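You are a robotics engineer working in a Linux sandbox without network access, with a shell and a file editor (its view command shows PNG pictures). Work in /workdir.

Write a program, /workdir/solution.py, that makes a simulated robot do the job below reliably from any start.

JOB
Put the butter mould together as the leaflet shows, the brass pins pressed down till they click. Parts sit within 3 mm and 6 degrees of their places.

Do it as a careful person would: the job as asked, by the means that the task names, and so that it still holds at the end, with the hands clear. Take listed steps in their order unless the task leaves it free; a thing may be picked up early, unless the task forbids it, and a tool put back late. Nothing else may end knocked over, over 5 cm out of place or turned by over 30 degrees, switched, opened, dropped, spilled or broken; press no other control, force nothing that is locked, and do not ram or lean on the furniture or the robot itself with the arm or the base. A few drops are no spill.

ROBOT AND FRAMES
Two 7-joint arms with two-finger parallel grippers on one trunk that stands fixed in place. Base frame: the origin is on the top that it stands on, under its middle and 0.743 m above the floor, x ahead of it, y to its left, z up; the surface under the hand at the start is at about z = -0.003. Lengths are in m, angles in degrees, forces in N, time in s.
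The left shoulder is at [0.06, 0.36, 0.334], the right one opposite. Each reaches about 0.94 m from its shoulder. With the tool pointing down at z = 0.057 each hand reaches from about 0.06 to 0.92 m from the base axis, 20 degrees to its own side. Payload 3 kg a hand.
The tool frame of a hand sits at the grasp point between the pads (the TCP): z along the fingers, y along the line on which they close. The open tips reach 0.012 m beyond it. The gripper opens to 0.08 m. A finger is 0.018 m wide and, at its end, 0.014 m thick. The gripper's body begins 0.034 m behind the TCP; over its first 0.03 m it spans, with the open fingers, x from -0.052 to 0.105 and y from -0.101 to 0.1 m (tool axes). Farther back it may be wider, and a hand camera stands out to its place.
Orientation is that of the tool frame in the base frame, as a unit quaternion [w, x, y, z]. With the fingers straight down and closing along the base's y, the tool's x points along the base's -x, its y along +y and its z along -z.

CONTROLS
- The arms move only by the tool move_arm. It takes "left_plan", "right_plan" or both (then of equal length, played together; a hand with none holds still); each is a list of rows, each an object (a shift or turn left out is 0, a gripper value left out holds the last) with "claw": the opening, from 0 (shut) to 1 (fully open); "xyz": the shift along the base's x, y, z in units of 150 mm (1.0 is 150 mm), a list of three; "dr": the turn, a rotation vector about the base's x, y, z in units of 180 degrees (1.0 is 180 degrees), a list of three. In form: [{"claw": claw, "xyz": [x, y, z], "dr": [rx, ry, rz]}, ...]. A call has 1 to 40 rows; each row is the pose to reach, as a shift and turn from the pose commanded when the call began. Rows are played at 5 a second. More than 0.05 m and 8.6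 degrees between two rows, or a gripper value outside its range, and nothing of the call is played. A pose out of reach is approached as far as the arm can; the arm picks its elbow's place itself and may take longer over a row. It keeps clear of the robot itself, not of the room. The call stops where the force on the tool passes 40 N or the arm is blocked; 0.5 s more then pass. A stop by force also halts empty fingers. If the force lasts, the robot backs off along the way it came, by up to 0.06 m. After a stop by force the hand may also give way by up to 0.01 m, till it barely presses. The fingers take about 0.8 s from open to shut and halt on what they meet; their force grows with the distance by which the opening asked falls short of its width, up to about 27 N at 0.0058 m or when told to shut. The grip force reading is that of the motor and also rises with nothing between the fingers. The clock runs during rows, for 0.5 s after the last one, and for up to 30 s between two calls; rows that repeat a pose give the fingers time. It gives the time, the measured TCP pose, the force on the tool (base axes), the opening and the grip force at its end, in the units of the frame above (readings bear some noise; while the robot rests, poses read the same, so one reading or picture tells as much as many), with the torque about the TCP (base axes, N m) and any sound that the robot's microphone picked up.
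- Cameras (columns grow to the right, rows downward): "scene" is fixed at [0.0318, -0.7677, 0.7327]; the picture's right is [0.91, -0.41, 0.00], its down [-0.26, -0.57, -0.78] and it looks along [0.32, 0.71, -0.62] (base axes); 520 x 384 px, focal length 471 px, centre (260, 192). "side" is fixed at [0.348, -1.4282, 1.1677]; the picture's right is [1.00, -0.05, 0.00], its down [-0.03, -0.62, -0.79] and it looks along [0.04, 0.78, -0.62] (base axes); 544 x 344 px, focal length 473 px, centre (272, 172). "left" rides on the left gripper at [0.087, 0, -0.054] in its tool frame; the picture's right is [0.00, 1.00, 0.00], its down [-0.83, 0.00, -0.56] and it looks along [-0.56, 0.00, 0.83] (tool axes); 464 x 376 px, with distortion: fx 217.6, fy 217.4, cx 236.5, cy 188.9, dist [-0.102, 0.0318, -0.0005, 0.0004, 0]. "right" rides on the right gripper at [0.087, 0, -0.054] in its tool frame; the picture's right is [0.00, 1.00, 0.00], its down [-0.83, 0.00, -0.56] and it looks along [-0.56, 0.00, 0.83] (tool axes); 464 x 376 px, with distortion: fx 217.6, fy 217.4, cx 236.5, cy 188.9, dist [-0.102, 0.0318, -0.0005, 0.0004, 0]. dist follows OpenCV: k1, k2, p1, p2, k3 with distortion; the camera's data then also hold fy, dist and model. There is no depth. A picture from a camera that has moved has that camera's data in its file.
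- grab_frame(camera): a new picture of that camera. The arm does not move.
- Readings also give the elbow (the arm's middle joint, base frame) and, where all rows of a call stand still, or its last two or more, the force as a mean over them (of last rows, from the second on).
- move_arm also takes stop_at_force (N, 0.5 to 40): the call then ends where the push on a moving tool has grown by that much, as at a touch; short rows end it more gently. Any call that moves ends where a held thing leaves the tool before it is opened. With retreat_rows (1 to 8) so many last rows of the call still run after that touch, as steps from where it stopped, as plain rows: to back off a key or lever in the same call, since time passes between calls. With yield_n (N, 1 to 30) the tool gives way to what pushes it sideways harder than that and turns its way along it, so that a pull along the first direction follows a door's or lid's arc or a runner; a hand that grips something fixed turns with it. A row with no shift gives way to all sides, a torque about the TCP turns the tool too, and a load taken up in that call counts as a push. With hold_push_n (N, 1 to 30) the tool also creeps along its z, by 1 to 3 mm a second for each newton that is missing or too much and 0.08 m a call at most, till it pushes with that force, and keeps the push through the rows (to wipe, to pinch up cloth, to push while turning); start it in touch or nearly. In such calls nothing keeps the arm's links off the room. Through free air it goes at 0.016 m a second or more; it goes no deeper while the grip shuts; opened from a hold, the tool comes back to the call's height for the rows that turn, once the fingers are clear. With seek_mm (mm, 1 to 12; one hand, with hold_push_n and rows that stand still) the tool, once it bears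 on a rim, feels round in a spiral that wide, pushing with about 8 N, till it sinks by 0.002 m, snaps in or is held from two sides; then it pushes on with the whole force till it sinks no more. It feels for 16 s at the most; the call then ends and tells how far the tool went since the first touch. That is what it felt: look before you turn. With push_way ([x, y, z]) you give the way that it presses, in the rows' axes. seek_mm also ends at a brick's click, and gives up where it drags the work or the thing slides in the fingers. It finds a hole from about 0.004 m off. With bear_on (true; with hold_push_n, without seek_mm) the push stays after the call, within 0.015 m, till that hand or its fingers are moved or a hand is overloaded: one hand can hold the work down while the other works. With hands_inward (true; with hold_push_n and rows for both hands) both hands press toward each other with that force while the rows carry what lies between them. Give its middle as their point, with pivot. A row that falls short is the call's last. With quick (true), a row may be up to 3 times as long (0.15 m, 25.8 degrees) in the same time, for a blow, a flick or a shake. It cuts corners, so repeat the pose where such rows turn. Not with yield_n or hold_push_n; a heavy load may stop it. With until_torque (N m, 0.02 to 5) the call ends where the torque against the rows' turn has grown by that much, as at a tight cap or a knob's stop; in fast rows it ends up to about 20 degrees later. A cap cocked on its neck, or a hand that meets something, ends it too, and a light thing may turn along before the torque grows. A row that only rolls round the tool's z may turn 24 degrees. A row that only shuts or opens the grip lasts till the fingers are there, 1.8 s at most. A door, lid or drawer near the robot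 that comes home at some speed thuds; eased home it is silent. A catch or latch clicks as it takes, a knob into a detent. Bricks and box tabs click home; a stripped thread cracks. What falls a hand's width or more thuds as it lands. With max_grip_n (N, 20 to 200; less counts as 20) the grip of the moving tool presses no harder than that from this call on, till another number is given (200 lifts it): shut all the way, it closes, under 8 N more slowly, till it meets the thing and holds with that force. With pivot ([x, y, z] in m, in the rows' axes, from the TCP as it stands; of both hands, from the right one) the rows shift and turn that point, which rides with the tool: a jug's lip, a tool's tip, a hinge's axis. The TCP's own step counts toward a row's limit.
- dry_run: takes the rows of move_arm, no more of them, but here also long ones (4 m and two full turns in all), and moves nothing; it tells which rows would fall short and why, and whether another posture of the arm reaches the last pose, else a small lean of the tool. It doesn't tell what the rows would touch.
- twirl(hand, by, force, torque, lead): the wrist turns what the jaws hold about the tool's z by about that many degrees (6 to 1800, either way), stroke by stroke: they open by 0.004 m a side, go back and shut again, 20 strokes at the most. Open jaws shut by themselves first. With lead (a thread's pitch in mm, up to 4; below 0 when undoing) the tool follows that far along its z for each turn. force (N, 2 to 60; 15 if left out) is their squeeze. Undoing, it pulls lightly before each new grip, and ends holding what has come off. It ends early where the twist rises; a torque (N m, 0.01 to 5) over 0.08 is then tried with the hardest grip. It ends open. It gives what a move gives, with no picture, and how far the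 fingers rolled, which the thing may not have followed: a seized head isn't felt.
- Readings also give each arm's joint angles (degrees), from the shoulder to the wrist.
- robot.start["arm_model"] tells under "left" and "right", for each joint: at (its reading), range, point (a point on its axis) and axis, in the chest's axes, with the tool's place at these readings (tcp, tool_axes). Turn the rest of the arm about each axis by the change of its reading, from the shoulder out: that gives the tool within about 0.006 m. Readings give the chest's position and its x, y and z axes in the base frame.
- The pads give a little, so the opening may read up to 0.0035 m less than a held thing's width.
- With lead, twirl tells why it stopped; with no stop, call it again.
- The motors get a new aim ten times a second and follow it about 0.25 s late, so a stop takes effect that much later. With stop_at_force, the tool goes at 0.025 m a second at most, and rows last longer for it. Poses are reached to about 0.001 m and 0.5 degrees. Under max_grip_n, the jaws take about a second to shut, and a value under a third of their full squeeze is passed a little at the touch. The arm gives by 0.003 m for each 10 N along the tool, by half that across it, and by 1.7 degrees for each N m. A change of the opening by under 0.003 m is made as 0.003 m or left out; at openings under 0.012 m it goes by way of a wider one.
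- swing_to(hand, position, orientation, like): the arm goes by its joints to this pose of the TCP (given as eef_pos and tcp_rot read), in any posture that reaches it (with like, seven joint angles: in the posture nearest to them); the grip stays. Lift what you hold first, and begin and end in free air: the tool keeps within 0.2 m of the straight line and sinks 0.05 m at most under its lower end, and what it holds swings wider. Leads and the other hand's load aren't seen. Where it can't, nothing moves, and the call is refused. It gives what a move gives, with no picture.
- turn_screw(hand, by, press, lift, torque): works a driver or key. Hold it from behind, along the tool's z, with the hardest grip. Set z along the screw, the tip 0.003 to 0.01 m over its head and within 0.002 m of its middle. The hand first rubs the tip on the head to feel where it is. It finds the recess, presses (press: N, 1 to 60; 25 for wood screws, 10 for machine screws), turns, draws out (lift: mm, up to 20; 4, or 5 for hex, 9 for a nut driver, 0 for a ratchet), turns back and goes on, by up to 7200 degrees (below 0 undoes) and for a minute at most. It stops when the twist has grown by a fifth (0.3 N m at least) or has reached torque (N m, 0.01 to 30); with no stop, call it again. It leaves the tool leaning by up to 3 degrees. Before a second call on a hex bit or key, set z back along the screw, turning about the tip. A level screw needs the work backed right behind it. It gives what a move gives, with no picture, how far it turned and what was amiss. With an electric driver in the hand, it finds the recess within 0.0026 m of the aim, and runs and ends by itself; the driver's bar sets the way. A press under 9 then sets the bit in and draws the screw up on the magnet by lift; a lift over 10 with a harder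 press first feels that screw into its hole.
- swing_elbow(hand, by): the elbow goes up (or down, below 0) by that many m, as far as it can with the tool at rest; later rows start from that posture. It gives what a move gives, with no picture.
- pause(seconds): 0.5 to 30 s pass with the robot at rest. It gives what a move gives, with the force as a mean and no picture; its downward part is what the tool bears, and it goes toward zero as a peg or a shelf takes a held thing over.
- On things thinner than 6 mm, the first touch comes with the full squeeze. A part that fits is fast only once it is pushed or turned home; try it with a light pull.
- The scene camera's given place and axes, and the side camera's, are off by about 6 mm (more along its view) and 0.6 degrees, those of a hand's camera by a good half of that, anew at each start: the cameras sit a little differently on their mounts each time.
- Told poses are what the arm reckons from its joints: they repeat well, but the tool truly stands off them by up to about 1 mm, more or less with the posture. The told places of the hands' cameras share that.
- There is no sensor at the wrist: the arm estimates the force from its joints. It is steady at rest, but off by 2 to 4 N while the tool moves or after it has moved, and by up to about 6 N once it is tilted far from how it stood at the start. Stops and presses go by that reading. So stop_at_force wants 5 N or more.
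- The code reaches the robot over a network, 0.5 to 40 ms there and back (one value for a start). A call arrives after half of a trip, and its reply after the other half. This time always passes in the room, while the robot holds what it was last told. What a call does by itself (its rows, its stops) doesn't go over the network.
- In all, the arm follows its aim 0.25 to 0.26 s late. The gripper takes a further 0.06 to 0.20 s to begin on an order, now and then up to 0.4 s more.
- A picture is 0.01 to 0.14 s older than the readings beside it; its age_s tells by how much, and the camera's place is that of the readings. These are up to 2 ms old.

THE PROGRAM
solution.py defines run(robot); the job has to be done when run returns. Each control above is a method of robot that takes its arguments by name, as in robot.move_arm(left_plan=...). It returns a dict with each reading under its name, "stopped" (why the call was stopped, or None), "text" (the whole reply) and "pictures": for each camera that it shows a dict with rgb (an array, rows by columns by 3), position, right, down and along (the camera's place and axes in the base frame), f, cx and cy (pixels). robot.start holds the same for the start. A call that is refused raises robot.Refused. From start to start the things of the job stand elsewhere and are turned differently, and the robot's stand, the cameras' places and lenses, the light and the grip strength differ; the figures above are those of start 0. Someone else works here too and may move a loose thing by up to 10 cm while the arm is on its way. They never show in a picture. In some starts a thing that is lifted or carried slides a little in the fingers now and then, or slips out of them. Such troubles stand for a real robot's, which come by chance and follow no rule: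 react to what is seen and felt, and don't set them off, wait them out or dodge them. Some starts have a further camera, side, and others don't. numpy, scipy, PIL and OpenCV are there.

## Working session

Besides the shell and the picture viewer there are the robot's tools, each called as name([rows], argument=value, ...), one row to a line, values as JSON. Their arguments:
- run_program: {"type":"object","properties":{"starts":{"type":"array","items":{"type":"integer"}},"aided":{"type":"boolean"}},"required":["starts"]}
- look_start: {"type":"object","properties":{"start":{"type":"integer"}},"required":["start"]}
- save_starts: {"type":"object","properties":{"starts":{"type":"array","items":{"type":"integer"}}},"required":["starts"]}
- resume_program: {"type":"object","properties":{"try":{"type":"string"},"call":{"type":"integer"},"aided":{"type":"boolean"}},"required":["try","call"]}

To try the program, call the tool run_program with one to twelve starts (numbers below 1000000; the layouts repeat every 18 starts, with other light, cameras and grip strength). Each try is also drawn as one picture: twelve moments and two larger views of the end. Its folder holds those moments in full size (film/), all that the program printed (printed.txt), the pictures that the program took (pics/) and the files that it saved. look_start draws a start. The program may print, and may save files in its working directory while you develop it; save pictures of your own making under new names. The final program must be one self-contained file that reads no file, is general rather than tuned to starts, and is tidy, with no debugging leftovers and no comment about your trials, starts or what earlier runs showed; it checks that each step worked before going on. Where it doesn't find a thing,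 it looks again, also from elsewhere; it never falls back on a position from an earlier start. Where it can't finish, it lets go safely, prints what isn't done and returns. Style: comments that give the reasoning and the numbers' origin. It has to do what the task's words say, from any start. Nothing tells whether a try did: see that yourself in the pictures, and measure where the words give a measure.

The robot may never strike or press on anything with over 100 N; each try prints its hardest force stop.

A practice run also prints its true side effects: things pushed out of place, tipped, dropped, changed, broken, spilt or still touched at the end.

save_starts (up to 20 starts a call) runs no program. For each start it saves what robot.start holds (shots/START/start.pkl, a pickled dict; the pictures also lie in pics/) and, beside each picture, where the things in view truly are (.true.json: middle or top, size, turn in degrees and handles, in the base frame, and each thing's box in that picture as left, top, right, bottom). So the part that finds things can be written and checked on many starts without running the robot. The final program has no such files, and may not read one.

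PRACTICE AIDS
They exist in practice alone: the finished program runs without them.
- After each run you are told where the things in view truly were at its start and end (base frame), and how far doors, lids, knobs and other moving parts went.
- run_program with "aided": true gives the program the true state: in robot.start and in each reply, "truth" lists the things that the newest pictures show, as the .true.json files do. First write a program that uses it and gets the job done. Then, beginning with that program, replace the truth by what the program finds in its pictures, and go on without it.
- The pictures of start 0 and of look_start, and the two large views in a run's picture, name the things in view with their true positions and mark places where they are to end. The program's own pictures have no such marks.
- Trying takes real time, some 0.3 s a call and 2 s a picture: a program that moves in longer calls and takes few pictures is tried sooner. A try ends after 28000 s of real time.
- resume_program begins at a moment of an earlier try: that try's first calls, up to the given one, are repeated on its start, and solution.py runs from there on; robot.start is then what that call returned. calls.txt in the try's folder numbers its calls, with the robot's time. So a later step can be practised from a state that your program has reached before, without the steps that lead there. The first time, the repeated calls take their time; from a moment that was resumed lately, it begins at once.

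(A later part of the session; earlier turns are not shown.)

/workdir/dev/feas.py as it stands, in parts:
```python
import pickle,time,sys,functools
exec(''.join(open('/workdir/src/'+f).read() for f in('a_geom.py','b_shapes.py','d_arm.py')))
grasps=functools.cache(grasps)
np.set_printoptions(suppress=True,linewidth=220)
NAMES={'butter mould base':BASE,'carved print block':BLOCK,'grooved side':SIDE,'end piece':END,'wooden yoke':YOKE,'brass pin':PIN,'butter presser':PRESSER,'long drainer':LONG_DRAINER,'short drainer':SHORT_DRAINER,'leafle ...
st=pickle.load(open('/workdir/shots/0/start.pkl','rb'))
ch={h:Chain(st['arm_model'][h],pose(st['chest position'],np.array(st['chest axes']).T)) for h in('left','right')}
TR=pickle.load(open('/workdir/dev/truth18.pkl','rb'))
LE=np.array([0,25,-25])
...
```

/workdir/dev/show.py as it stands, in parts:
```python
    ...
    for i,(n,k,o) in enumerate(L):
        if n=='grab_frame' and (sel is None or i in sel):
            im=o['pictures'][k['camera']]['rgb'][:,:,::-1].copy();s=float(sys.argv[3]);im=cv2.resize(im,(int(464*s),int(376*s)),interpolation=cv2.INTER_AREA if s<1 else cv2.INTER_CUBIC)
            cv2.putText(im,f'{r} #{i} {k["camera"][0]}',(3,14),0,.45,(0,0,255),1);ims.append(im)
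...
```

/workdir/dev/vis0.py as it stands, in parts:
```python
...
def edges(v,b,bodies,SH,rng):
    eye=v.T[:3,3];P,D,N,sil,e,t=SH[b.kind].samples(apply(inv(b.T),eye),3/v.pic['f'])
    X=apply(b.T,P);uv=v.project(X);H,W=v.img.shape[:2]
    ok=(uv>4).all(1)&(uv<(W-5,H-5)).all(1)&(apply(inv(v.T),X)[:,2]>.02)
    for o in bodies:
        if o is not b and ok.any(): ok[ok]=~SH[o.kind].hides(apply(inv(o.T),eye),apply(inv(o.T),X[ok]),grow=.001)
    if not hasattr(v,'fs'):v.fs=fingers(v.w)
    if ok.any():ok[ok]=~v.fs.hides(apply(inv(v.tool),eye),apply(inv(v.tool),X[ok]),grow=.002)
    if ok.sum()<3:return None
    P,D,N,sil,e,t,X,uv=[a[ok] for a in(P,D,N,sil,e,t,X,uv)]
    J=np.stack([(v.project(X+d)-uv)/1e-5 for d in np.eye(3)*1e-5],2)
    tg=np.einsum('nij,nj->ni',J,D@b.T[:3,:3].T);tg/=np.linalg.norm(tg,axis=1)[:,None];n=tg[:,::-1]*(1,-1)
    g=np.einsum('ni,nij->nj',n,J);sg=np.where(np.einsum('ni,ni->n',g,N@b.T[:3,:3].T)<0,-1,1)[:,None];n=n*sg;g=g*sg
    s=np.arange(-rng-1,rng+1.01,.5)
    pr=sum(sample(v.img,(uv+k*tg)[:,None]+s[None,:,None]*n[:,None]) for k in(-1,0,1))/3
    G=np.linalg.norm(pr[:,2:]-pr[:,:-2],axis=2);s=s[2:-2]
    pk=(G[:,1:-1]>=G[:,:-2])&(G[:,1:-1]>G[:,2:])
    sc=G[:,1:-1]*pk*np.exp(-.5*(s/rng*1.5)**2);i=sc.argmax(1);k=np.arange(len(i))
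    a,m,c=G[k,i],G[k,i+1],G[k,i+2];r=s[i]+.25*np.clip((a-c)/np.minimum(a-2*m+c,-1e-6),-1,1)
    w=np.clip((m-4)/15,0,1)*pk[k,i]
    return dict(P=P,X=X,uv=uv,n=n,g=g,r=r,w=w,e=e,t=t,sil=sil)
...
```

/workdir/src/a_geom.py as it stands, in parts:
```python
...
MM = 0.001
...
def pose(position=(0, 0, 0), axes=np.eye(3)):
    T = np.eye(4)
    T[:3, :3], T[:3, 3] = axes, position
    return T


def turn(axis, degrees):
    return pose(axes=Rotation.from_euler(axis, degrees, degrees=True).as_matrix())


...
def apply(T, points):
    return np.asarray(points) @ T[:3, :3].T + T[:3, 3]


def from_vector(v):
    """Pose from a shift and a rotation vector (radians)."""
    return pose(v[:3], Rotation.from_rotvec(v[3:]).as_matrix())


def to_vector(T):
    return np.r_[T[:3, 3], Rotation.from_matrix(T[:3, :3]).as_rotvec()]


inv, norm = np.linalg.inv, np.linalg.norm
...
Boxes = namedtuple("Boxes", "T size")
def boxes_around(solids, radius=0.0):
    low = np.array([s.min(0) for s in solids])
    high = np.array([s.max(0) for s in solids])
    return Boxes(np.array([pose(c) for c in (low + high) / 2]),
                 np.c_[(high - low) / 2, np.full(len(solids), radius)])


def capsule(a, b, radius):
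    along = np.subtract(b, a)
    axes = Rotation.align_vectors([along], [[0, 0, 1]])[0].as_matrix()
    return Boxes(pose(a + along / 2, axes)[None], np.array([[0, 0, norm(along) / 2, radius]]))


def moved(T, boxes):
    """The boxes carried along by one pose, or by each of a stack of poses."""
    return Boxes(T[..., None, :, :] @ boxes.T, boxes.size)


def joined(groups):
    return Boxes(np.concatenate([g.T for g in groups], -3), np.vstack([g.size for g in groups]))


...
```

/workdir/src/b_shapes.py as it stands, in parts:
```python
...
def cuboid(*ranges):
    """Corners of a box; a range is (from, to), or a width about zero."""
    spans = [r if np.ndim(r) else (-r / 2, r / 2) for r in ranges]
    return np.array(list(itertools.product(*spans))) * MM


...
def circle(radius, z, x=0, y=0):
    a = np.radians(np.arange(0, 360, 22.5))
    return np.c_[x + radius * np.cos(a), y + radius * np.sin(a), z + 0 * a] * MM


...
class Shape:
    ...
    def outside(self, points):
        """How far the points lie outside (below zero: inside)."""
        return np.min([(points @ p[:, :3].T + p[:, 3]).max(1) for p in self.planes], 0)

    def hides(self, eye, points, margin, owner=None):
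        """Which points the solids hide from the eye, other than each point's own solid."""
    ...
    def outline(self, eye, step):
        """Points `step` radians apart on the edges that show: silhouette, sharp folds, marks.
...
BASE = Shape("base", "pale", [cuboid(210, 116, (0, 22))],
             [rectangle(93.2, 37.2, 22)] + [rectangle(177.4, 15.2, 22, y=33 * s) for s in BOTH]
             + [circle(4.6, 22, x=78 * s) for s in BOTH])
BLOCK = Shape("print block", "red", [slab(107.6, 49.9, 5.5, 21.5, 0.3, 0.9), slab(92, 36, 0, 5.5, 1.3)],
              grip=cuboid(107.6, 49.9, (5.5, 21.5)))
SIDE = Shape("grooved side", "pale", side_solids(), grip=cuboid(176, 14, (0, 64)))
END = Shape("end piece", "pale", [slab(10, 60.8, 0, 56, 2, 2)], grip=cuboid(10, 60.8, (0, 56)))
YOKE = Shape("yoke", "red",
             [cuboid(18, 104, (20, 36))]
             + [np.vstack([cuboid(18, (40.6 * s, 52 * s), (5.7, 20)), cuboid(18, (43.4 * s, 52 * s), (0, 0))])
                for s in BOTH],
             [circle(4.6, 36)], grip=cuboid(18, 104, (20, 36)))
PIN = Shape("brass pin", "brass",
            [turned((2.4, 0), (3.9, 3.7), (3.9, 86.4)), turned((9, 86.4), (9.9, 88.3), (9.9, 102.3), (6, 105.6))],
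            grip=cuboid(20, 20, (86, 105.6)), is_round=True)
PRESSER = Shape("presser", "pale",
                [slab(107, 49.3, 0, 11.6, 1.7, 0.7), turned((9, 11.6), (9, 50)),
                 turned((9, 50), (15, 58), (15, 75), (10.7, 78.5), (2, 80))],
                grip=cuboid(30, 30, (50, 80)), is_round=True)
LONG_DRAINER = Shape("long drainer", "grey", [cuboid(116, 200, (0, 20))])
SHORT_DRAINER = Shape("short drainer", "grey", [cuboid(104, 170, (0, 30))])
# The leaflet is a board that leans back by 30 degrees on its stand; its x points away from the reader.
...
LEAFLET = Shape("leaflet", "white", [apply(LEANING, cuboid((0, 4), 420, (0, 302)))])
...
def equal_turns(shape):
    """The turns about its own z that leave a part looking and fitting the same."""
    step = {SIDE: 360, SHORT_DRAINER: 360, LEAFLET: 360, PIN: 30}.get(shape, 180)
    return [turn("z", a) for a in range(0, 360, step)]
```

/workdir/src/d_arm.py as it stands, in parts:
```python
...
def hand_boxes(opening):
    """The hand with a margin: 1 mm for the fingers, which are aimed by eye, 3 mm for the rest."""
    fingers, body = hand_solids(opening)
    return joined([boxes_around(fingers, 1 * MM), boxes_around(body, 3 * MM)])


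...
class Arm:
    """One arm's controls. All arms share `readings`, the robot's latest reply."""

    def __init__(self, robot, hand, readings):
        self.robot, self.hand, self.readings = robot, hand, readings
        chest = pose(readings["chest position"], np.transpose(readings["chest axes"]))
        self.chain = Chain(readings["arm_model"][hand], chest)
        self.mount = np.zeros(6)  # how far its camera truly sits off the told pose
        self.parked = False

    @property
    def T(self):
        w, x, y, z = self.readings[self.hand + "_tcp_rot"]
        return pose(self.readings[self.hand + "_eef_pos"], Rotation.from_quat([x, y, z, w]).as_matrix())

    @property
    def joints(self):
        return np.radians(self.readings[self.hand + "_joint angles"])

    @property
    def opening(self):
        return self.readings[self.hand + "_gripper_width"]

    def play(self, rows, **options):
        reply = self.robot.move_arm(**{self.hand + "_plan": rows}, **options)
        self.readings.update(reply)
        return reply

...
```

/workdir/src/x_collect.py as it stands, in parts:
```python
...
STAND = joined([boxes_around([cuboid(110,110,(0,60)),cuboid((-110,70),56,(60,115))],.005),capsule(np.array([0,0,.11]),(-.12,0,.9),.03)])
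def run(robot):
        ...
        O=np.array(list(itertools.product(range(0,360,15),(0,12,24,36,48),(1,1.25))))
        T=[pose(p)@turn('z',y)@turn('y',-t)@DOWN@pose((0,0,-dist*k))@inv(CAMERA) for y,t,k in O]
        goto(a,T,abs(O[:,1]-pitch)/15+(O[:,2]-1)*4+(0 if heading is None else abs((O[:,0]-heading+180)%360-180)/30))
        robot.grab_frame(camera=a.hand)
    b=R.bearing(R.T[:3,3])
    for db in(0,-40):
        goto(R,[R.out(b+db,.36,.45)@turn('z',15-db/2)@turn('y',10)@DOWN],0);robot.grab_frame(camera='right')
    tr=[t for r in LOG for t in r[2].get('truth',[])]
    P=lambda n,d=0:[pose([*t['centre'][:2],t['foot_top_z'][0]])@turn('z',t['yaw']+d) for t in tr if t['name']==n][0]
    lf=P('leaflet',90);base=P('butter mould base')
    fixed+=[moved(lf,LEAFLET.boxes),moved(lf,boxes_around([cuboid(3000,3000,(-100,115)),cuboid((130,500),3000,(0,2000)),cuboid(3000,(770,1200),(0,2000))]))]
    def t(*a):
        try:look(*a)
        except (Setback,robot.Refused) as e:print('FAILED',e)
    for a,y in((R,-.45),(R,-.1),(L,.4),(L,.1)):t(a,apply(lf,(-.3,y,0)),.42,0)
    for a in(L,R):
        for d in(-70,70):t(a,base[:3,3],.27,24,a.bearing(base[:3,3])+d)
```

View /workdir/dev/a.png

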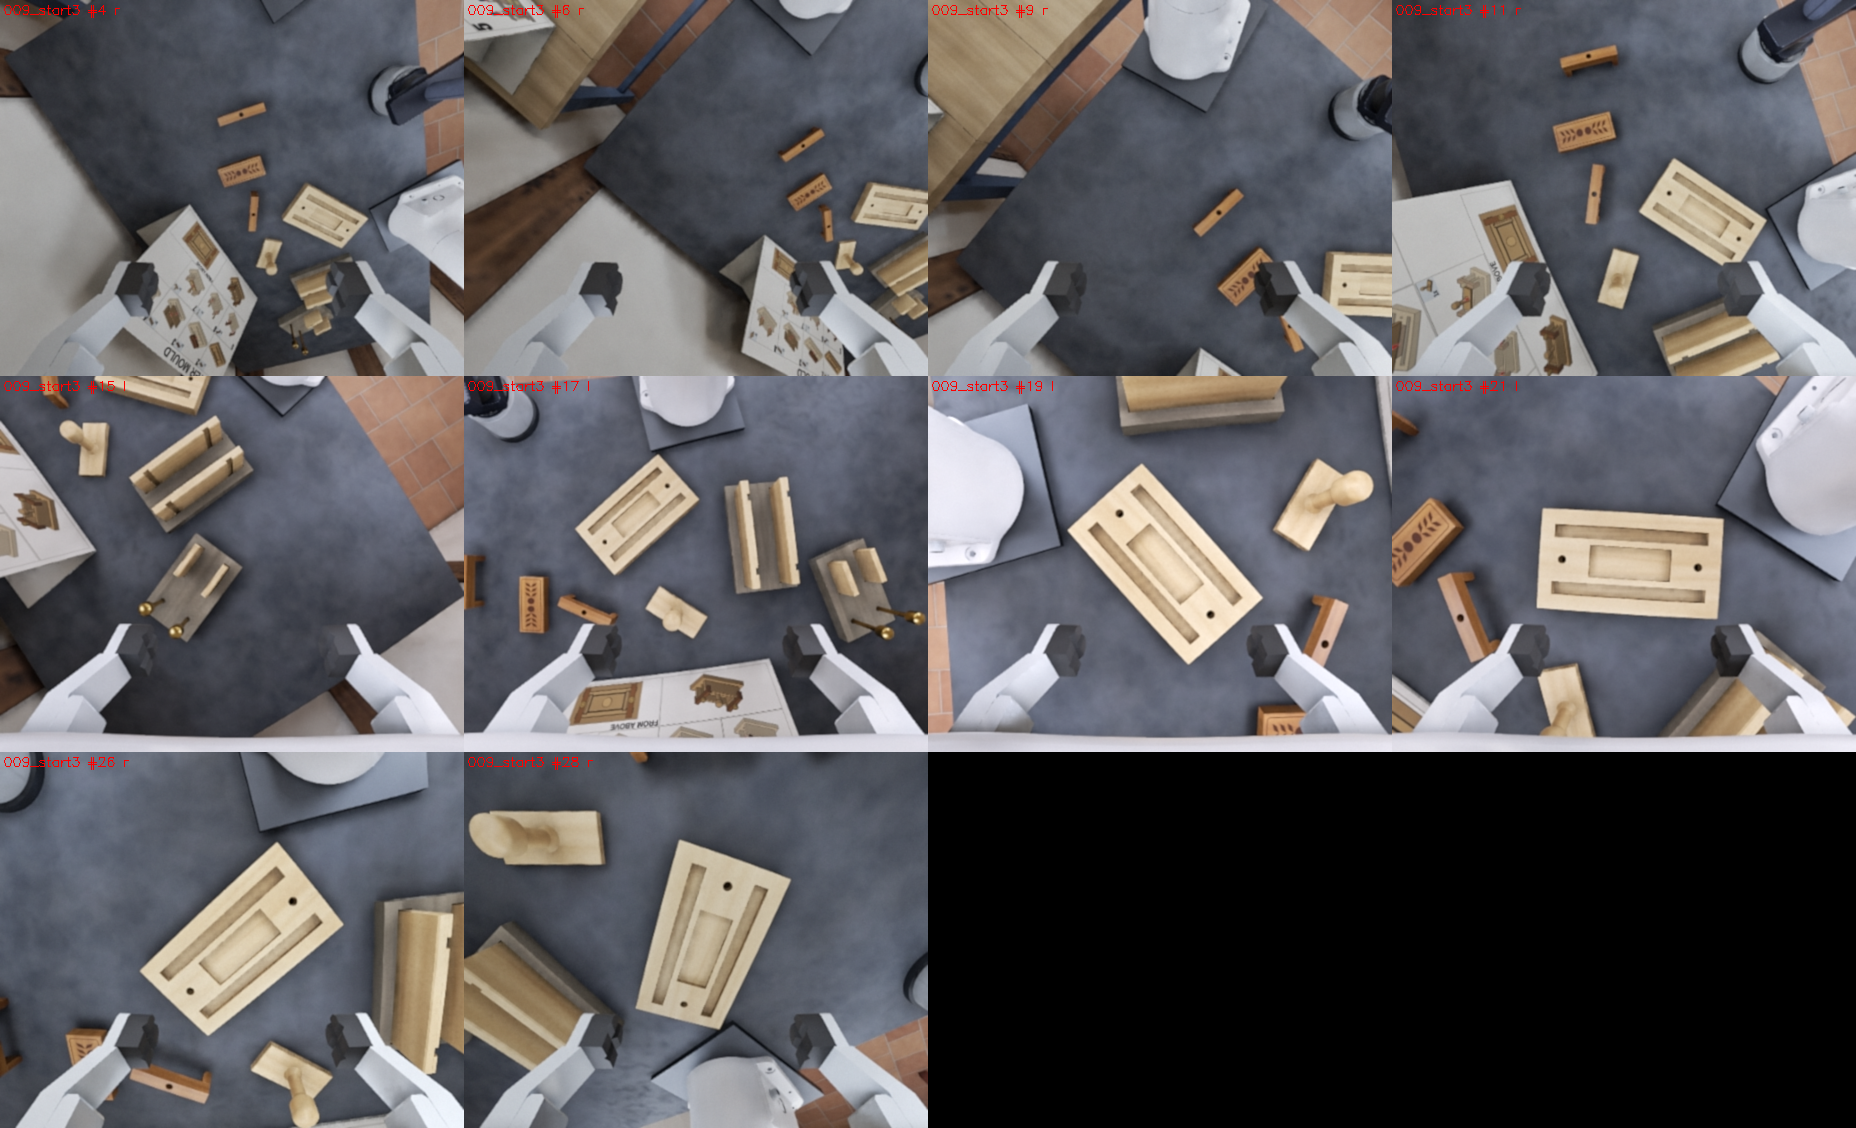

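View /workdir/dev/all_scene.png

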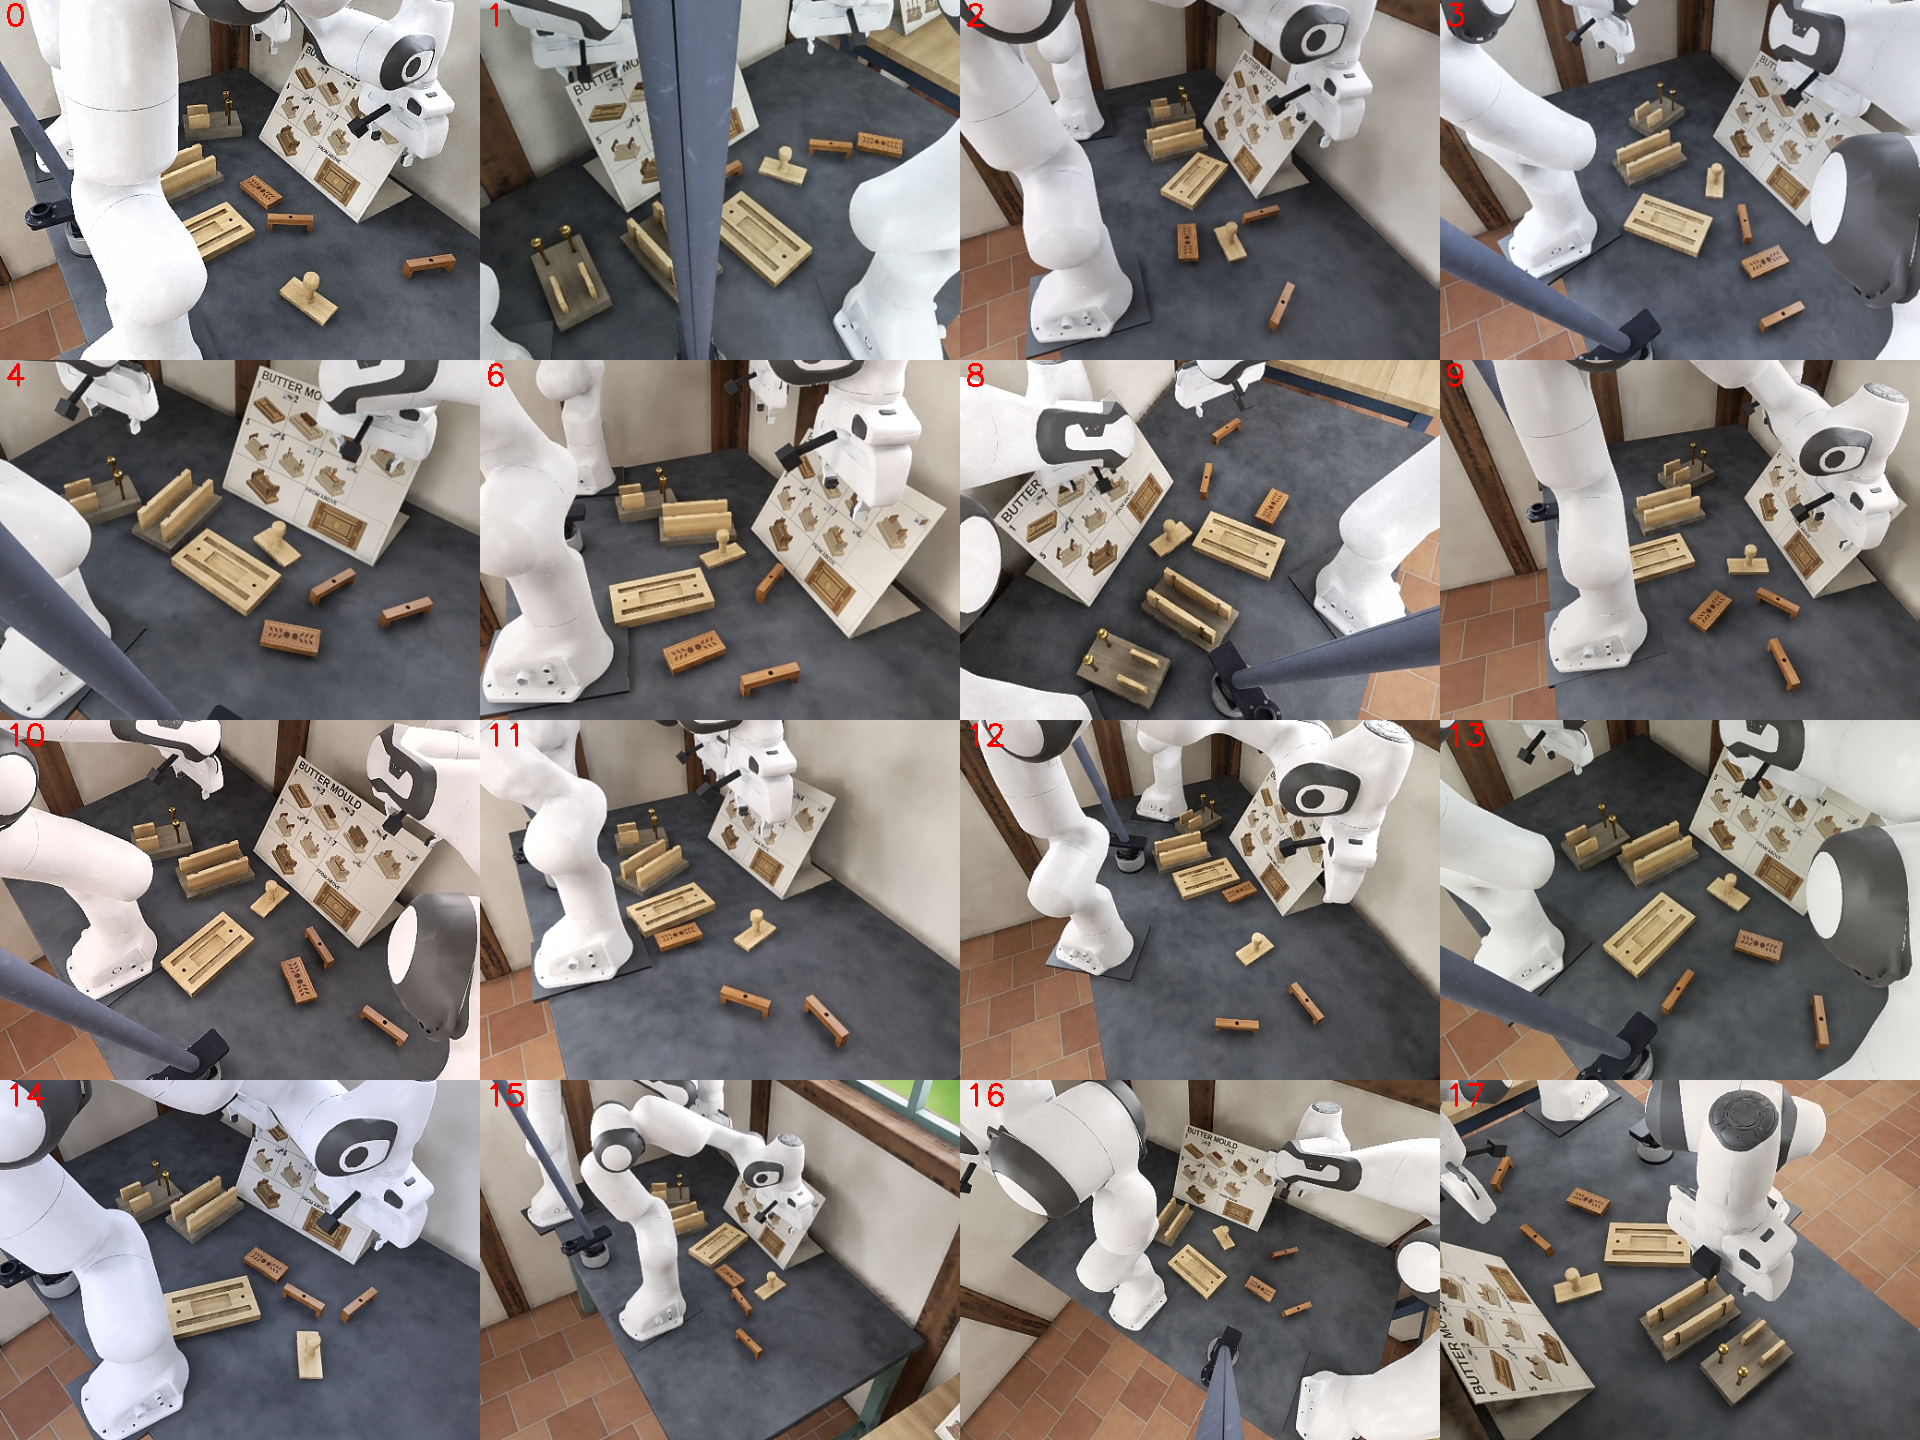

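```bash
cd /workdir; cat > src/c_vision.py <<'E'
# ---------------------------------------------------------------------------
# Seeing
# ---------------------------------------------------------------------------

def play(shift_mm, turn_degrees):
    """How far a pose may be off (one sigma) along and about the x, y and z of what carries it."""
    return np.r_[np.broadcast_to(shift_mm, 3) * MM, np.radians(np.broadcast_to(turn_degrees, 3))]


LYING = play((30, 30, 0.5), (0.15, 0.15, 20))  # free on the table; the rest is the arm's own error
SLOTTED = play(1.5, 1.5)
HELD = play((3, 0.3, 3), (0.4, 4, 0.4))  # the pads centre a part, but it may slide and pivot between them


class Frame:
    """A pose that pictures can correct: its `rest` pose on the parent, and an offset from that."""

    def __init__(self, parent, rest, freedom):
        self.put(parent, rest, freedom)

    def put(self, parent, rest, freedom):
        self.parent, self.rest, self.freedom, self.offset = parent, rest, freedom, np.zeros(6)

    def hand_to(self, parent, freedom):
        self.put(parent, inv(parent.T) @ self.T, freedom)

    @property
    def pivot(self):
        return (self.parent.T if self.parent else pose()) @ pose(self.rest[:3, 3]) @ from_vector(self.offset)

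    @property
    def T(self):
        return self.pivot @ pose(axes=self.rest[:3, :3])

    def rides_on(self, other):
        return self is other or (isinstance(self.parent, Frame) and self.parent.rides_on(other))


class Thing(Frame):
    def __init__(self, shape, parent, rest, freedom):
        super().__init__(parent, rest, freedom)
        self.shape = shape

    @property
    def boxes(self):
        return moved(self.T, self.shape.boxes)

    @property
    def middle(self):
        return apply(self.T, self.shape.middle)


def sample(image, pixels, how=cv2.INTER_LINEAR):
    return cv2.remap(image, pixels.astype(np.float32), None, how)


Edges = namedtuple("Edges", "points slopes misses weights")


class View(Frame):
    """A hand camera's picture. Its own offset is the error of the arm's told pose."""

    def __init__(self, picture, mount, robot_boxes):
        axes = Rotation.from_matrix(np.c_[picture["right"], picture["down"], picture["along"]]).as_matrix()
        super().__init__(None, pose(picture["position"], axes), play(0.4, 0.09))
        self.mount, self.lens = mount, np.array(picture["dist"], float)
        self.focal, self.centre = np.array([picture["f"], picture["fy"]]), np.array([picture["cx"], picture["cy"]])
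        self.image = cv2.GaussianBlur(picture["rgb"].astype(np.float32), (0, 0), 0.6)
        height, width = self.image.shape[:2]
        coarse = (np.dstack(np.meshgrid(np.arange(1, width, 2), np.arange(1, height, 2))) - self.centre) / self.focal
        flat = cv2.undistortPoints(coarse.reshape(-1, 1, 2), np.eye(3), self.lens)[:, 0]
        self.rays = np.vstack([flat.T, np.ones(len(flat))]).astype(np.float32)
        self.free_depth = np.pad(self.depth_of(robot_boxes)[4:-4, 4:-4], 4)

        # The gripper's white body fills the bottom rows and gives the light's colour.
        white = np.median(self.image[-6:, width // 3:-width // 3], (0, 1))
        red, green, blue = cv2.split((cv2.GaussianBlur(self.image, (0, 0), 0.8) + 4) / (white + 4))
        warmth = np.log(red / blue)  # table -0.1, walls and leaflet 0.05, drainers 0.2, wood and brass more
        wood = np.clip((warmth - 0.02) / 0.1, 0, 1)
        hue = 60 * (green - blue) / np.maximum(red - blue, 0.01)  # red wood 25 to 33 degrees, the rest 35 to 43
        yellow = np.clip((hue - 31) / 6, 0, 1)
        # For each colour, from 1 where a pixel has it to -1 where it shows the table.
        self.evidence = {"yellow": wood * (1 + yellow) - 1, "red": wood * (2 - yellow) - 1,
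                         "light": np.clip(warmth / 0.06 + np.maximum(green - 0.45, 0) / 0.2, -1, 1)}

    @property
    def T(self):
        return self.rest @ from_vector(self.mount.offset + self.offset)

    def project(self, points):
        """Pixel indices and depths. The told centre counts from a pixel's corner, hence the half."""
        x, y, depth = np.moveaxis(apply(inv(self.T), points), -1, 0)
        x, y = (np.where(depth > 0.01, np.clip(c / np.maximum(depth, 0.01), -3, 3), 3) for c in (x, y))
        k1, k2, p1, p2, k3 = self.lens
        r = x * x + y * y
        gain = 1 + r * (k1 + r * (k2 + r * k3)) + 2 * (p1 * y + p2 * x)
        return np.stack([x * gain + p2 * r, y * gain + p1 * r], -1) * self.focal + self.centre - 0.5, depth

    def depth_of(self, boxes):
        """The depth at which each pixel's ray meets one of the boxes; 9 m where it meets none."""
        depth = np.full(self.rays.shape[1], 9, np.float32)
        for T, size in zip((inv(boxes.T) @ self.T).astype(np.float32), boxes.size.astype(np.float32)):
            slowness = 1 / (T[:3, :3] @ self.rays + 1e-12)
            middle, half = -T[:3, 3:] * slowness, (size[:3, None] + size[3]) * abs(slowness)
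            enters, leaves = (middle - half).max(0), (middle + half).min(0)
            depth = np.where((0 < enters) & (enters < leaves), np.minimum(depth, enters), depth)
        return depth.reshape(len(self.image) // 2, -1).repeat(2, 0).repeat(2, 1)

    def sees(self, points, things):
        """Which points lie in the picture, hidden neither by the robot nor by the things."""
        if not len(points):
            return np.zeros(0, bool)
        pixels, depth = self.project(points)
        seen = depth.clip(MM) < sample(self.free_depth, pixels[None], cv2.INTER_NEAREST)[0]
        for thing in things:
            back = inv(thing.T)
            seen[seen] = ~thing.shape.hides(apply(back, self.T[:3, 3]), apply(back, points[seen]), 0.2 * MM)
        return seen

    def edges(self, thing, things, reach):
        """Look for the thing's edges within `reach` pixels of where its model puts them.

        For each model point: how many pixels outward the edge lies (miss), how clear
        it is (weight), and by how many pixels a shift of the point would move it (slope).
        """
        T = thing.T
        points, along, outward = thing.shape.outline(apply(inv(T), self.T[:3, 3]), 3 / self.focal[0])
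        points = apply(T, points)
        seen = self.sees(points, [other for other in things if other is not thing])
        if not seen.any():
            return Edges(np.zeros((0, 3)), np.zeros((0, 3)), np.zeros(0), np.zeros(0))
        points, along, outward = points[seen], along[seen] @ T[:3, :3].T, outward[seen] @ T[:3, :3].T
        pixels = self.project(points)[0]
        motion = (self.project(points[:, None] + 1e-5 * np.eye(3))[0] - pixels[:, None]) / 1e-5
        tangent = np.einsum("nij,ni->nj", motion, along)
        tangent /= norm(tangent, axis=1, keepdims=True)
        normal = tangent[:, ::-1] * (1, -1)
        normal *= np.where(np.einsum("nij,ni,nj->n", motion, outward, normal) < 0, -1, 1)[:, None]
        steps = np.arange(-reach - 1, reach + 1.1, 0.5)
        profile = sum(sample(self.image, (pixels + k * tangent)[:, None] + steps[:, None] * normal[:, None],
                             cv2.INTER_CUBIC) for k in (-1, 0, 1)) / 3
        change, steps = norm(profile[:, 2:] - profile[:, :-2], axis=2), steps[2:-2]
        peaks = (change[:, 1:-1] >= change[:, :-2]) & (change[:, 1:-1] > change[:, 2:])
        rows, best = np.arange(len(points)), (peaks * change[:, 1:-1] * np.exp(-(steps / reach) ** 2)).argmax(1)
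        before, peak, after = (change[rows, best + k] for k in range(3))
        misses = steps[best] + np.clip((before - after) / np.minimum(before - 2 * peak + after, -1e-6), -1, 1) / 4
        weights = np.clip((peak - 4) / 15, 0, 1) * peaks[rows, best]  # grain alone makes about 4 levels a pixel
        return Edges(points, np.einsum("nij,nj->ni", motion, normal), misses, weights)

    def layer(self, image, points):
        return sample(image, self.project(points)[0])


class Scene:
    """The table, the things found on it so far, and the ways to measure them."""

    def __init__(self):
        self.table = Frame(None, pose(), play((0.001, 0.001, 10), (0.02, 0.02, 0.001)))
        self.things = []

    def group(self, thing):
        """The thing with all that sits on it."""
        return [other for other in self.things if other.rides_on(thing)]

    def adjust(self, views, free, reaches=(6, 4, 3, 2, 2)):
        """Move the free frames till the models' edges lie on the pictures' (Gauss-Newton)."""
        moving = [thing for thing in self.things if any(thing.rides_on(frame) for frame in free)]
        stiffness = np.concatenate([frame.freedom for frame in free]) ** -2
        for reach in reaches:
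            matrix, pull = np.diag(stiffness), -stiffness * np.concatenate([frame.offset for frame in free])
            for view, thing in itertools.product(views, moving):
                points, slopes, misses, weights = view.edges(thing, self.things, reach)
                effect = np.zeros((len(points), len(stiffness)))
                for k, frame in enumerate(free):
                    sign = thing.rides_on(frame) - (frame in (view, view.mount))
                    if sign:
                        T = frame.pivot if sign > 0 else view.T
                        moments = np.cross(points - T[:3, 3], slopes)
                        effect[:, 6 * k:6 * k + 6] = sign * np.c_[slopes @ T[:3, :3], moments @ T[:3, :3]]
                weights = weights / (1 + (4 * misses / reach) ** 2)  # far misses are mostly other edges
                matrix += effect.T @ (effect * weights[:, None])
                pull += effect.T @ (misses * weights)
            for frame, step in zip(free, np.linalg.solve(matrix, pull).reshape(-1, 6)):
                frame.offset = frame.offset + step

    def match(self, things, views):
        """How well the pictures bear the models out (0 to 1), and on how many edge points.

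        It is the share of points with an edge within a pixel and the right colour inside it.
        """
        good = count = 0
        for view, thing in itertools.product(views, things):
            points, slopes, misses, weights = view.edges(thing, self.things, 3)
            if len(points):
                inside = points - 2 * slopes / (slopes ** 2).sum(1, keepdims=True)
                colour = view.layer(view.evidence[thing.shape.colour], inside[None])[0]
                good += ((abs(misses) < 1) * np.minimum(3 * weights, 1)) @ (colour + 1) / 2
                count += len(points)
        return good / (count + 5), count

    def template(self, thing, cell):
        """Points on top of the group (weights adding up to 1) and in a ring round it (to -1).

        Rows are x, y from the thing, height over the table, weight.
        """
        group, origin = self.group(thing), np.r_[thing.T[:2, 3], self.table.T[2, 3]]
        corners = np.vstack([apply(member.T, member.shape.corners) for member in group]) - origin
        rim = np.array([3.5, 3.5, 0]) * cell
        grid = np.stack(np.meshgrid(*(np.arange(a, b, cell) for a, b in zip(corners.min(0) - rim, corners.max(0) + rim))), -1)
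        gaps = [member.shape.outside(apply(inv(member.T), grid.reshape(-1, 3) + origin)) for member in group]
        solid = np.min(gaps, 0).reshape(grid.shape[:3]) < cell / 4
        top, covered = (solid * grid[..., 2]).max(2), solid.any(2).astype(np.uint8)
        ring = cv2.dilate(covered, np.ones((5, 5))) > covered
        rows = []
        for where, height, weight, count in ((covered > 0, top, 1, 120), (ring, 0 * top, -0.5, 70),
                                             (ring, cv2.dilate(top, np.ones((5, 5))), -0.5, 70)):
            points = np.c_[grid[where][:, 0, :2], height[where]]
            points = points[np.random.default_rng(len(rows)).permutation(len(points))[:count]]
            rows.append(np.c_[points, np.full(len(points), weight / len(points))])
        return np.vstack(rows)

    def unexplained(self, view, known):
        """Mask of the pixels that show neither the robot nor a known thing."""
        mask = view.free_depth > 8
        if known:
            T, size = joined([thing.boxes for thing in known])
            mask &= view.depth_of(Boxes(T, size + (0, 0, 0, 2 * MM))) > 8
        return mask.astype(np.float32)

    def candidates(self, thing, views, centre, radius, count):
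        """The poses, level shifts and turns of its present one, where its colour fills its template best."""
        cell = 0.015 if thing.shape is LEAFLET else 0.005
        template = self.template(thing, cell)
        pad, half = int(norm(template[:, :2], axis=1).max() / cell) + 2, int(radius / cell)
        line = np.arange(-half - pad, half + pad + 1) * cell
        floor = np.dstack(np.meshgrid(line + centre[0], line + centre[1], self.table.T[2, 3], indexing="ij"))
        masks = [self.unexplained(view, [t for t in self.things if not t.rides_on(thing)]) for view in views]
        images = [np.dstack([view.evidence[thing.shape.colour] * mask, mask]) for view, mask in zip(views, masks)]
        levels, layers = np.round(template[:, 2] / (2 * cell)), {}
        for level in set(levels):
            total = sum(view.layer(image, floor + (0, 0, 2 * cell * level)) for view, image in zip(views, images))
            layers[level] = total[..., 0] / (total[..., 1] + 0.3)
        upright = thing.T[2, 2] > 0.9
        yaws = np.arange(0, 360 / len(equal_turns(thing.shape)) if upright else 360, 6)
        scores = np.zeros((len(yaws), 2 * half + 1, 2 * half + 1), np.float32)
        for score, yaw in zip(scores, yaws):
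            cells = np.round(apply(turn("z", yaw), template[:, :3])[:, :2] / cell).astype(int) + pad
            for (i, j), level, weight in zip(cells, levels, template[:, 3].tolist()):
                score += weight * layers[level][i:i + len(score), j:j + len(score)]
        found = []
        for _ in range(count):
            k, i, j = np.unravel_index(scores.argmax(), scores.shape)
            found.append(pose((*floor[i + pad, j + pad, :2], thing.T[2, 3]), (turn("z", yaws[k]) @ thing.T)[:3, :3]))
            scores[np.arange(k - 3, k + 4) % len(yaws), max(i - 5, 0):i + 6, max(j - 5, 0):j + 6] = -9
        return found

    def find(self, thing, views, centre, radius):
        """Put the thing where it matches best within the radius; returns that match."""
        results = []
        for T in self.candidates(thing, views, centre, radius, 6):
            thing.put(self.table, inv(self.table.T) @ T, LYING)
            view = max(views, key=lambda v: self.match([thing], [v])[1])
            self.adjust([view], [thing], (8, 6, 5, 4, 3, 2))
            results.append((self.match(self.group(thing), [view])[0], thing.T))
        match, T = max(results, key=lambda result: result[0])
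        thing.put(self.table, inv(self.table.T) @ T, LYING)
        self.results = results  #DEV
        return match


E
python - <<'E'
import re
s=open('/workdir/src/b_shapes.py').read()
for a in('"pale"','"grey"','"brass"'): s=s.replace(a,'"yellow"')
s=s.replace('"white"','"light"')
open('/workdir/src/b_shapes.py','w').write(s)
s=open('/workdir/src/d_arm.py').read()
s=s.replace('self.mount = np.zeros(6)  # how far its camera truly sits off the told pose','self.mount = Frame(None, pose(), play(3, 0.35))  # how its camera sits off the told pose')
s=s.replace('''    def play(self, rows''','''    @property
    def boxes(self):
        T, size = self.chain.boxes(self.joints, hand_boxes(self.opening))
        links = len(self.chain.carrier)  # the hand's told pose is more exact than the model's
        return joined([Boxes(T[0, :links], size[:links]), moved(self.T, hand_boxes(self.opening))])

    def play(self, rows''')
open('/workdir/src/d_arm.py','w').write(s)
E
cat > dev/lib.py <<'E'
import pickle,time,sys,functools,os
exec(''.join(open('/workdir/src/'+f).read() for f in('a_geom.py','b_shapes.py','c_vision.py','d_arm.py','e_job.py') if os.path.exists('/workdir/src/'+f)))
np.set_printoptions(suppress=True,linewidth=220)
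NAMES={'butter mould base':BASE,'carved print block':BLOCK,'grooved side':SIDE,'end piece':END,'wooden yoke':YOKE,'brass pin':PIN,'butter presser':PRESSER,'long drainer':LONG_DRAINER,'short drainer':SHORT_DRAINER,'leaflet':LEAFLET}
TR=pickle.load(open('/workdir/dev/truth18.pkl','rb'))
U=np.array([1e3]*3+[57.3]*3)
if 'STAND' not in globals():STAND = joined([boxes_around([cuboid(110,110,(0,60)),cuboid((-110,70),56,(60,115))],.005),capsule(np.array([0,0,.11]),(-.12,0,.9),.03)])
def tposes(th): return [(NAMES[t['name']],pose([*t['centre'][:2],t['foot_top_z'][0]])@turn('z',t['yaw']+90*(t['name']=='leaflet'))) for t in th]
def terr(th,tp):
    e=[to_vector(inv(T@E)@th.T)*U for k,T in tp if k is th.shape for E in ([pose(),turn('z',180)] if k is SIDE else equal_turns(k))]
    return min(e,key=lambda v:norm(v)).round(1) if e else None
def load(run):
    L=pickle.load(open(f'/workdir/runs/{run}/log.pkl','rb'));rd=dict(L[0][2]);arms={h:Arm(None,h,rd) for h in('left','right')};V={}
    for i,(n,k,o) in enumerate(L):
        if n=='grab_frame':
            V[i]=View(o['pictures'][k['camera']],arms[k['camera']].mount,joined([STAND]+[a.boxes for a in arms.values()]));V[i].tool=arms[k['camera']].T
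        else: rd.update(o)
    return L,arms,V
def overlay(v,sc,k=2,things=None):
    im=cv2.resize(v.image[:,:,::-1].clip(0,255).astype(np.uint8),None,fx=k,fy=k,interpolation=cv2.INTER_CUBIC)
    for t in things or sc.things:
        e=v.edges(t,sc.things,3)
        for u,r,w in zip(v.project(e.points)[0],e.misses,e.weights):
            cv2.circle(im,tuple(np.round(((u+.5)*k-.5)*16).astype(int)),12,(0,255,0) if abs(r)<1 and w>.2 else(0,0,255),-1,cv2.LINE_AA,4)
    return im
def sheet(ims,c,name='a'):
    ims=list(ims)+[ims[0]*0]*(-len(ims)%c)
    cv2.imwrite(f'/workdir/dev/{name}.png',np.vstack([np.hstack(ims[i:i+c]) for i in range(0,len(ims),c)]))
E
cat > dev/t3.py <<'E'
from lib import *
ims=[]
for s in(1,3,6,25):
    t0=time.time();L,arms,V=load(f'009_start{s}');print(len(V),time.time()-t0)
    for v in list(V.values())[:4:3]:
        m=(v.free_depth>8)[...,None]
        ims.append(v.image[:,:,::-1].astype(np.uint8));ims.append(np.where(m,(np.dstack([v.evidence[c] for c in('light','yellow','red')])+1)*127,90).astype(np.uint8))
sheet(ims,4)
E
cd dev; python t3.py
```

```text
6 0.13298892974853516
10 0.2183842658996582
6 0.14938616752624512
6 0.14086484909057617
```

View /workdir/dev/a.png

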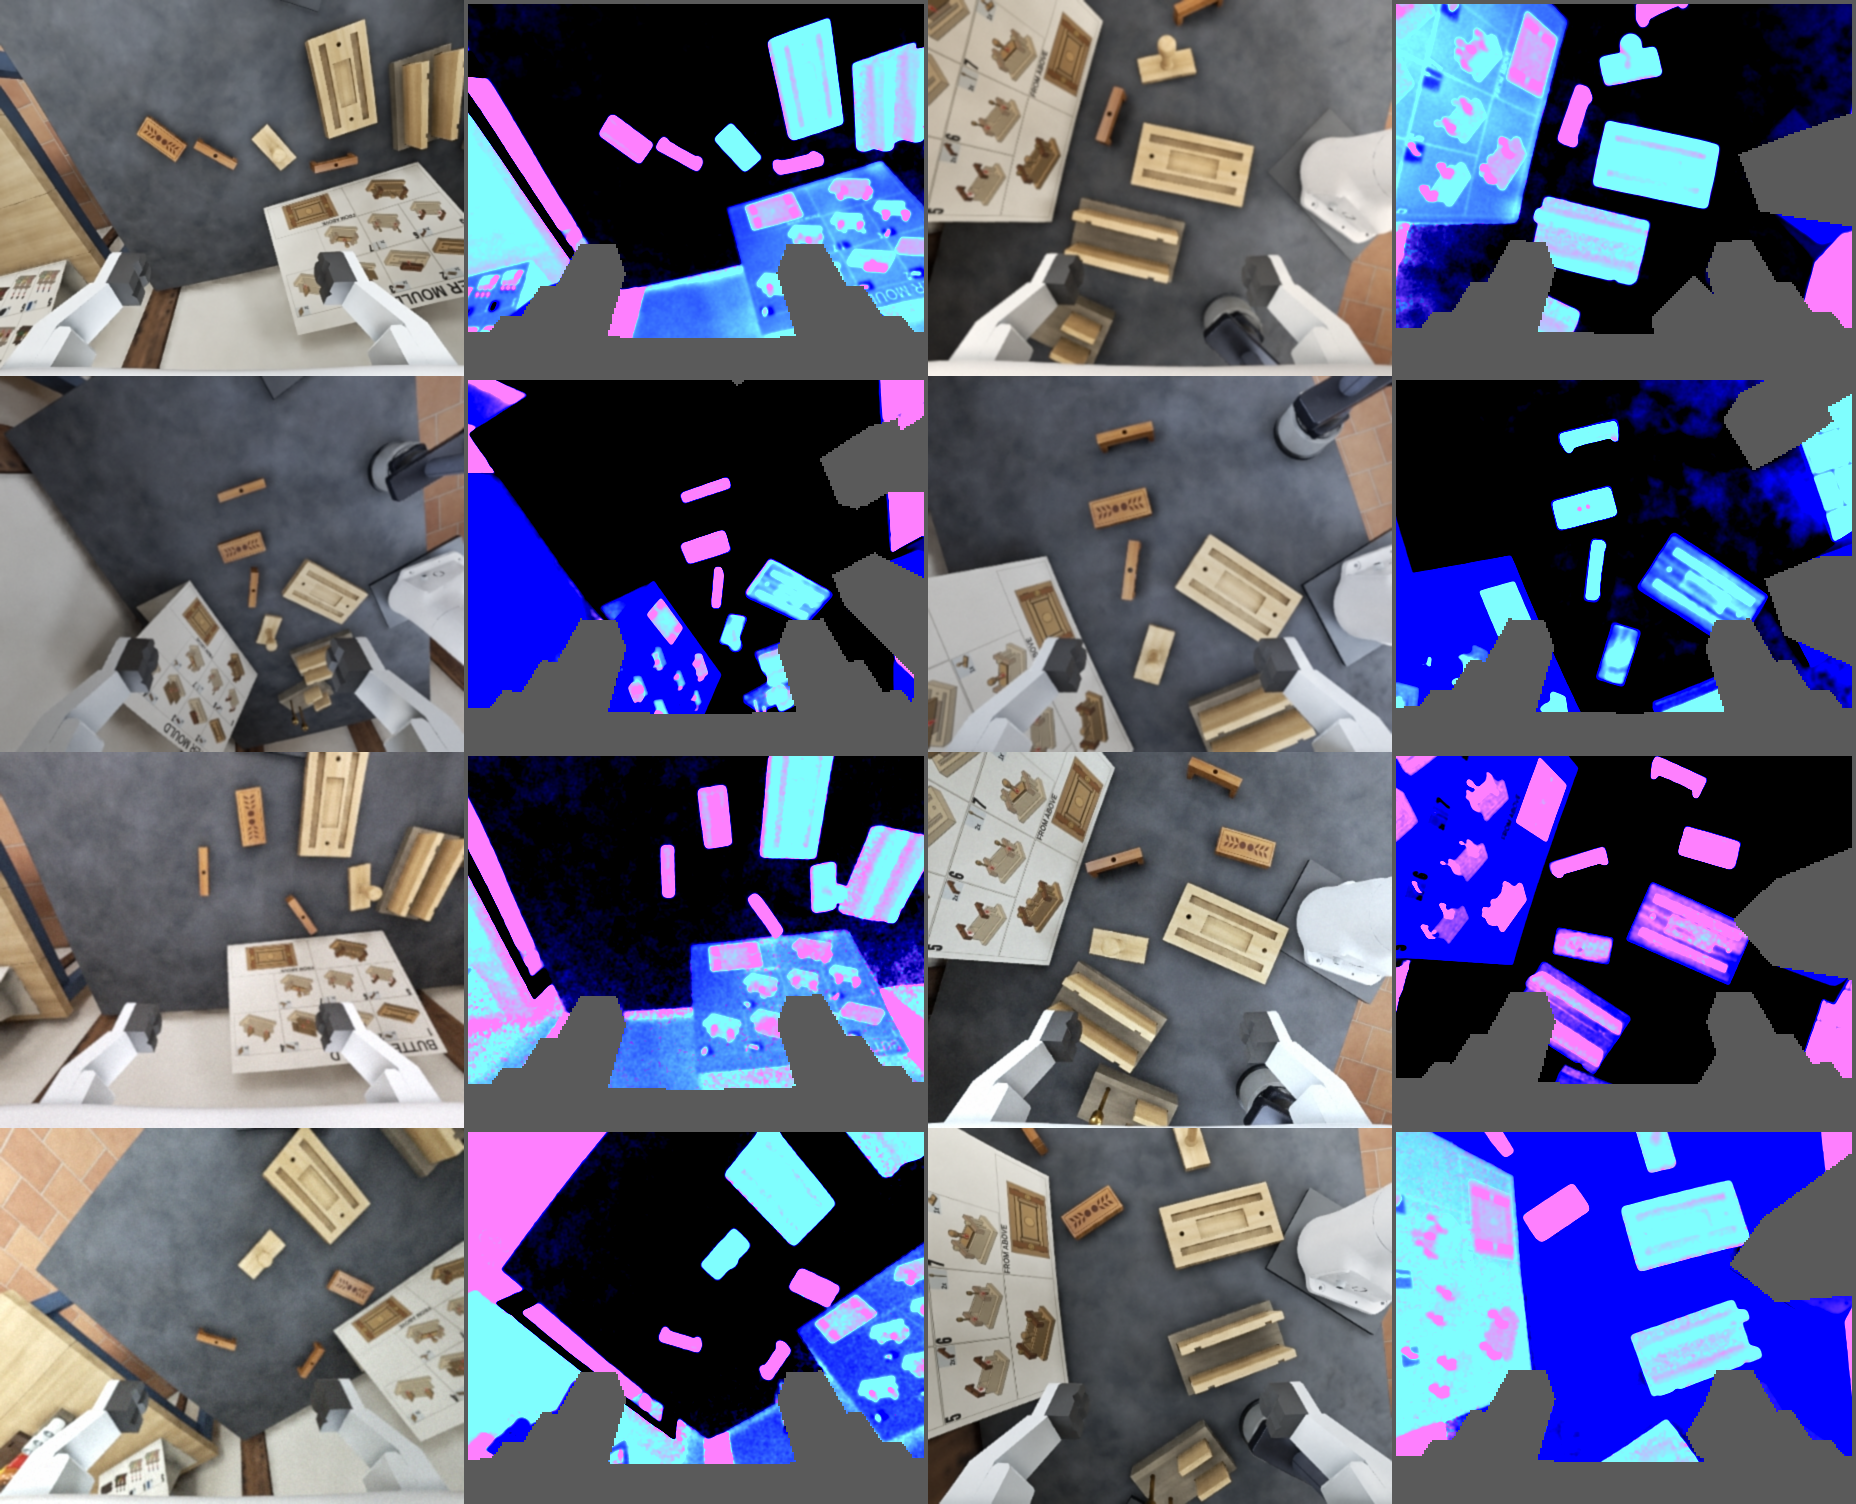

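```bash
cd /workdir; python - <<'E'
s=open('/workdir/src/c_vision.py').read()
a=s.index("        # The gripper's white body");b=s.index("    @property\n    def T(self):\n        return self.rest @")
s=s[:a]+'''        # Colours are taken relative to the table's grey: the darker of the nearly neutral pixels.
        logs = np.log(cv2.GaussianBlur(self.image, (0, 0), 0.8) + 10)
        neutral = logs[self.free_depth > 8]
        warmth = neutral[:, 0] - neutral[:, 2]
        neutral = neutral[warmth < np.percentile(warmth, 5) + 0.2]
        grey = np.median(neutral[neutral[:, 1] <= np.percentile(neutral[:, 1], 60)], 0)
        red, green, blue = cv2.split(logs - grey)
        warmth = red - blue  # table within 0.08, walls and leaflet 0.1, drainers 0.25, wood and brass more
        wood = np.clip((warmth - 0.11) / 0.1, 0, 1)
        yellow = np.clip((0.43 - (red - green) / np.maximum(warmth, 0.01)) / 0.08, 0, 1)
        # For each colour, from 1 where a pixel has it to -1 where it shows the table.
        self.evidence = {"yellow": wood * (1 + yellow) - 1, "red": wood * (2 - yellow) - 1,
                         "light": np.clip((warmth + 0.12 * green - 0.11) / 0.03, -1, 1)}

'''+s[b:]
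open('/workdir/src/c_vision.py','w').write(s)
E
cat > dev/t3.py <<'E'
from lib import *
ims=[]
for s in(1,3,6,25):
    t0=time.time();L,arms,V=load(f'009_start{s}')
    for v in list(V.values()):
        m=(v.free_depth>8)[...,None]
        ims.append(cv2.resize(np.where(m,(np.dstack([v.evidence[c] for c in('light','yellow','red')])+1)*127,90).astype(np.uint8),None,fx=.5,fy=.5,interpolation=cv2.INTER_AREA))
sheet(ims,7)
E
cd dev; python t3.py
```

```text
(no output)
```

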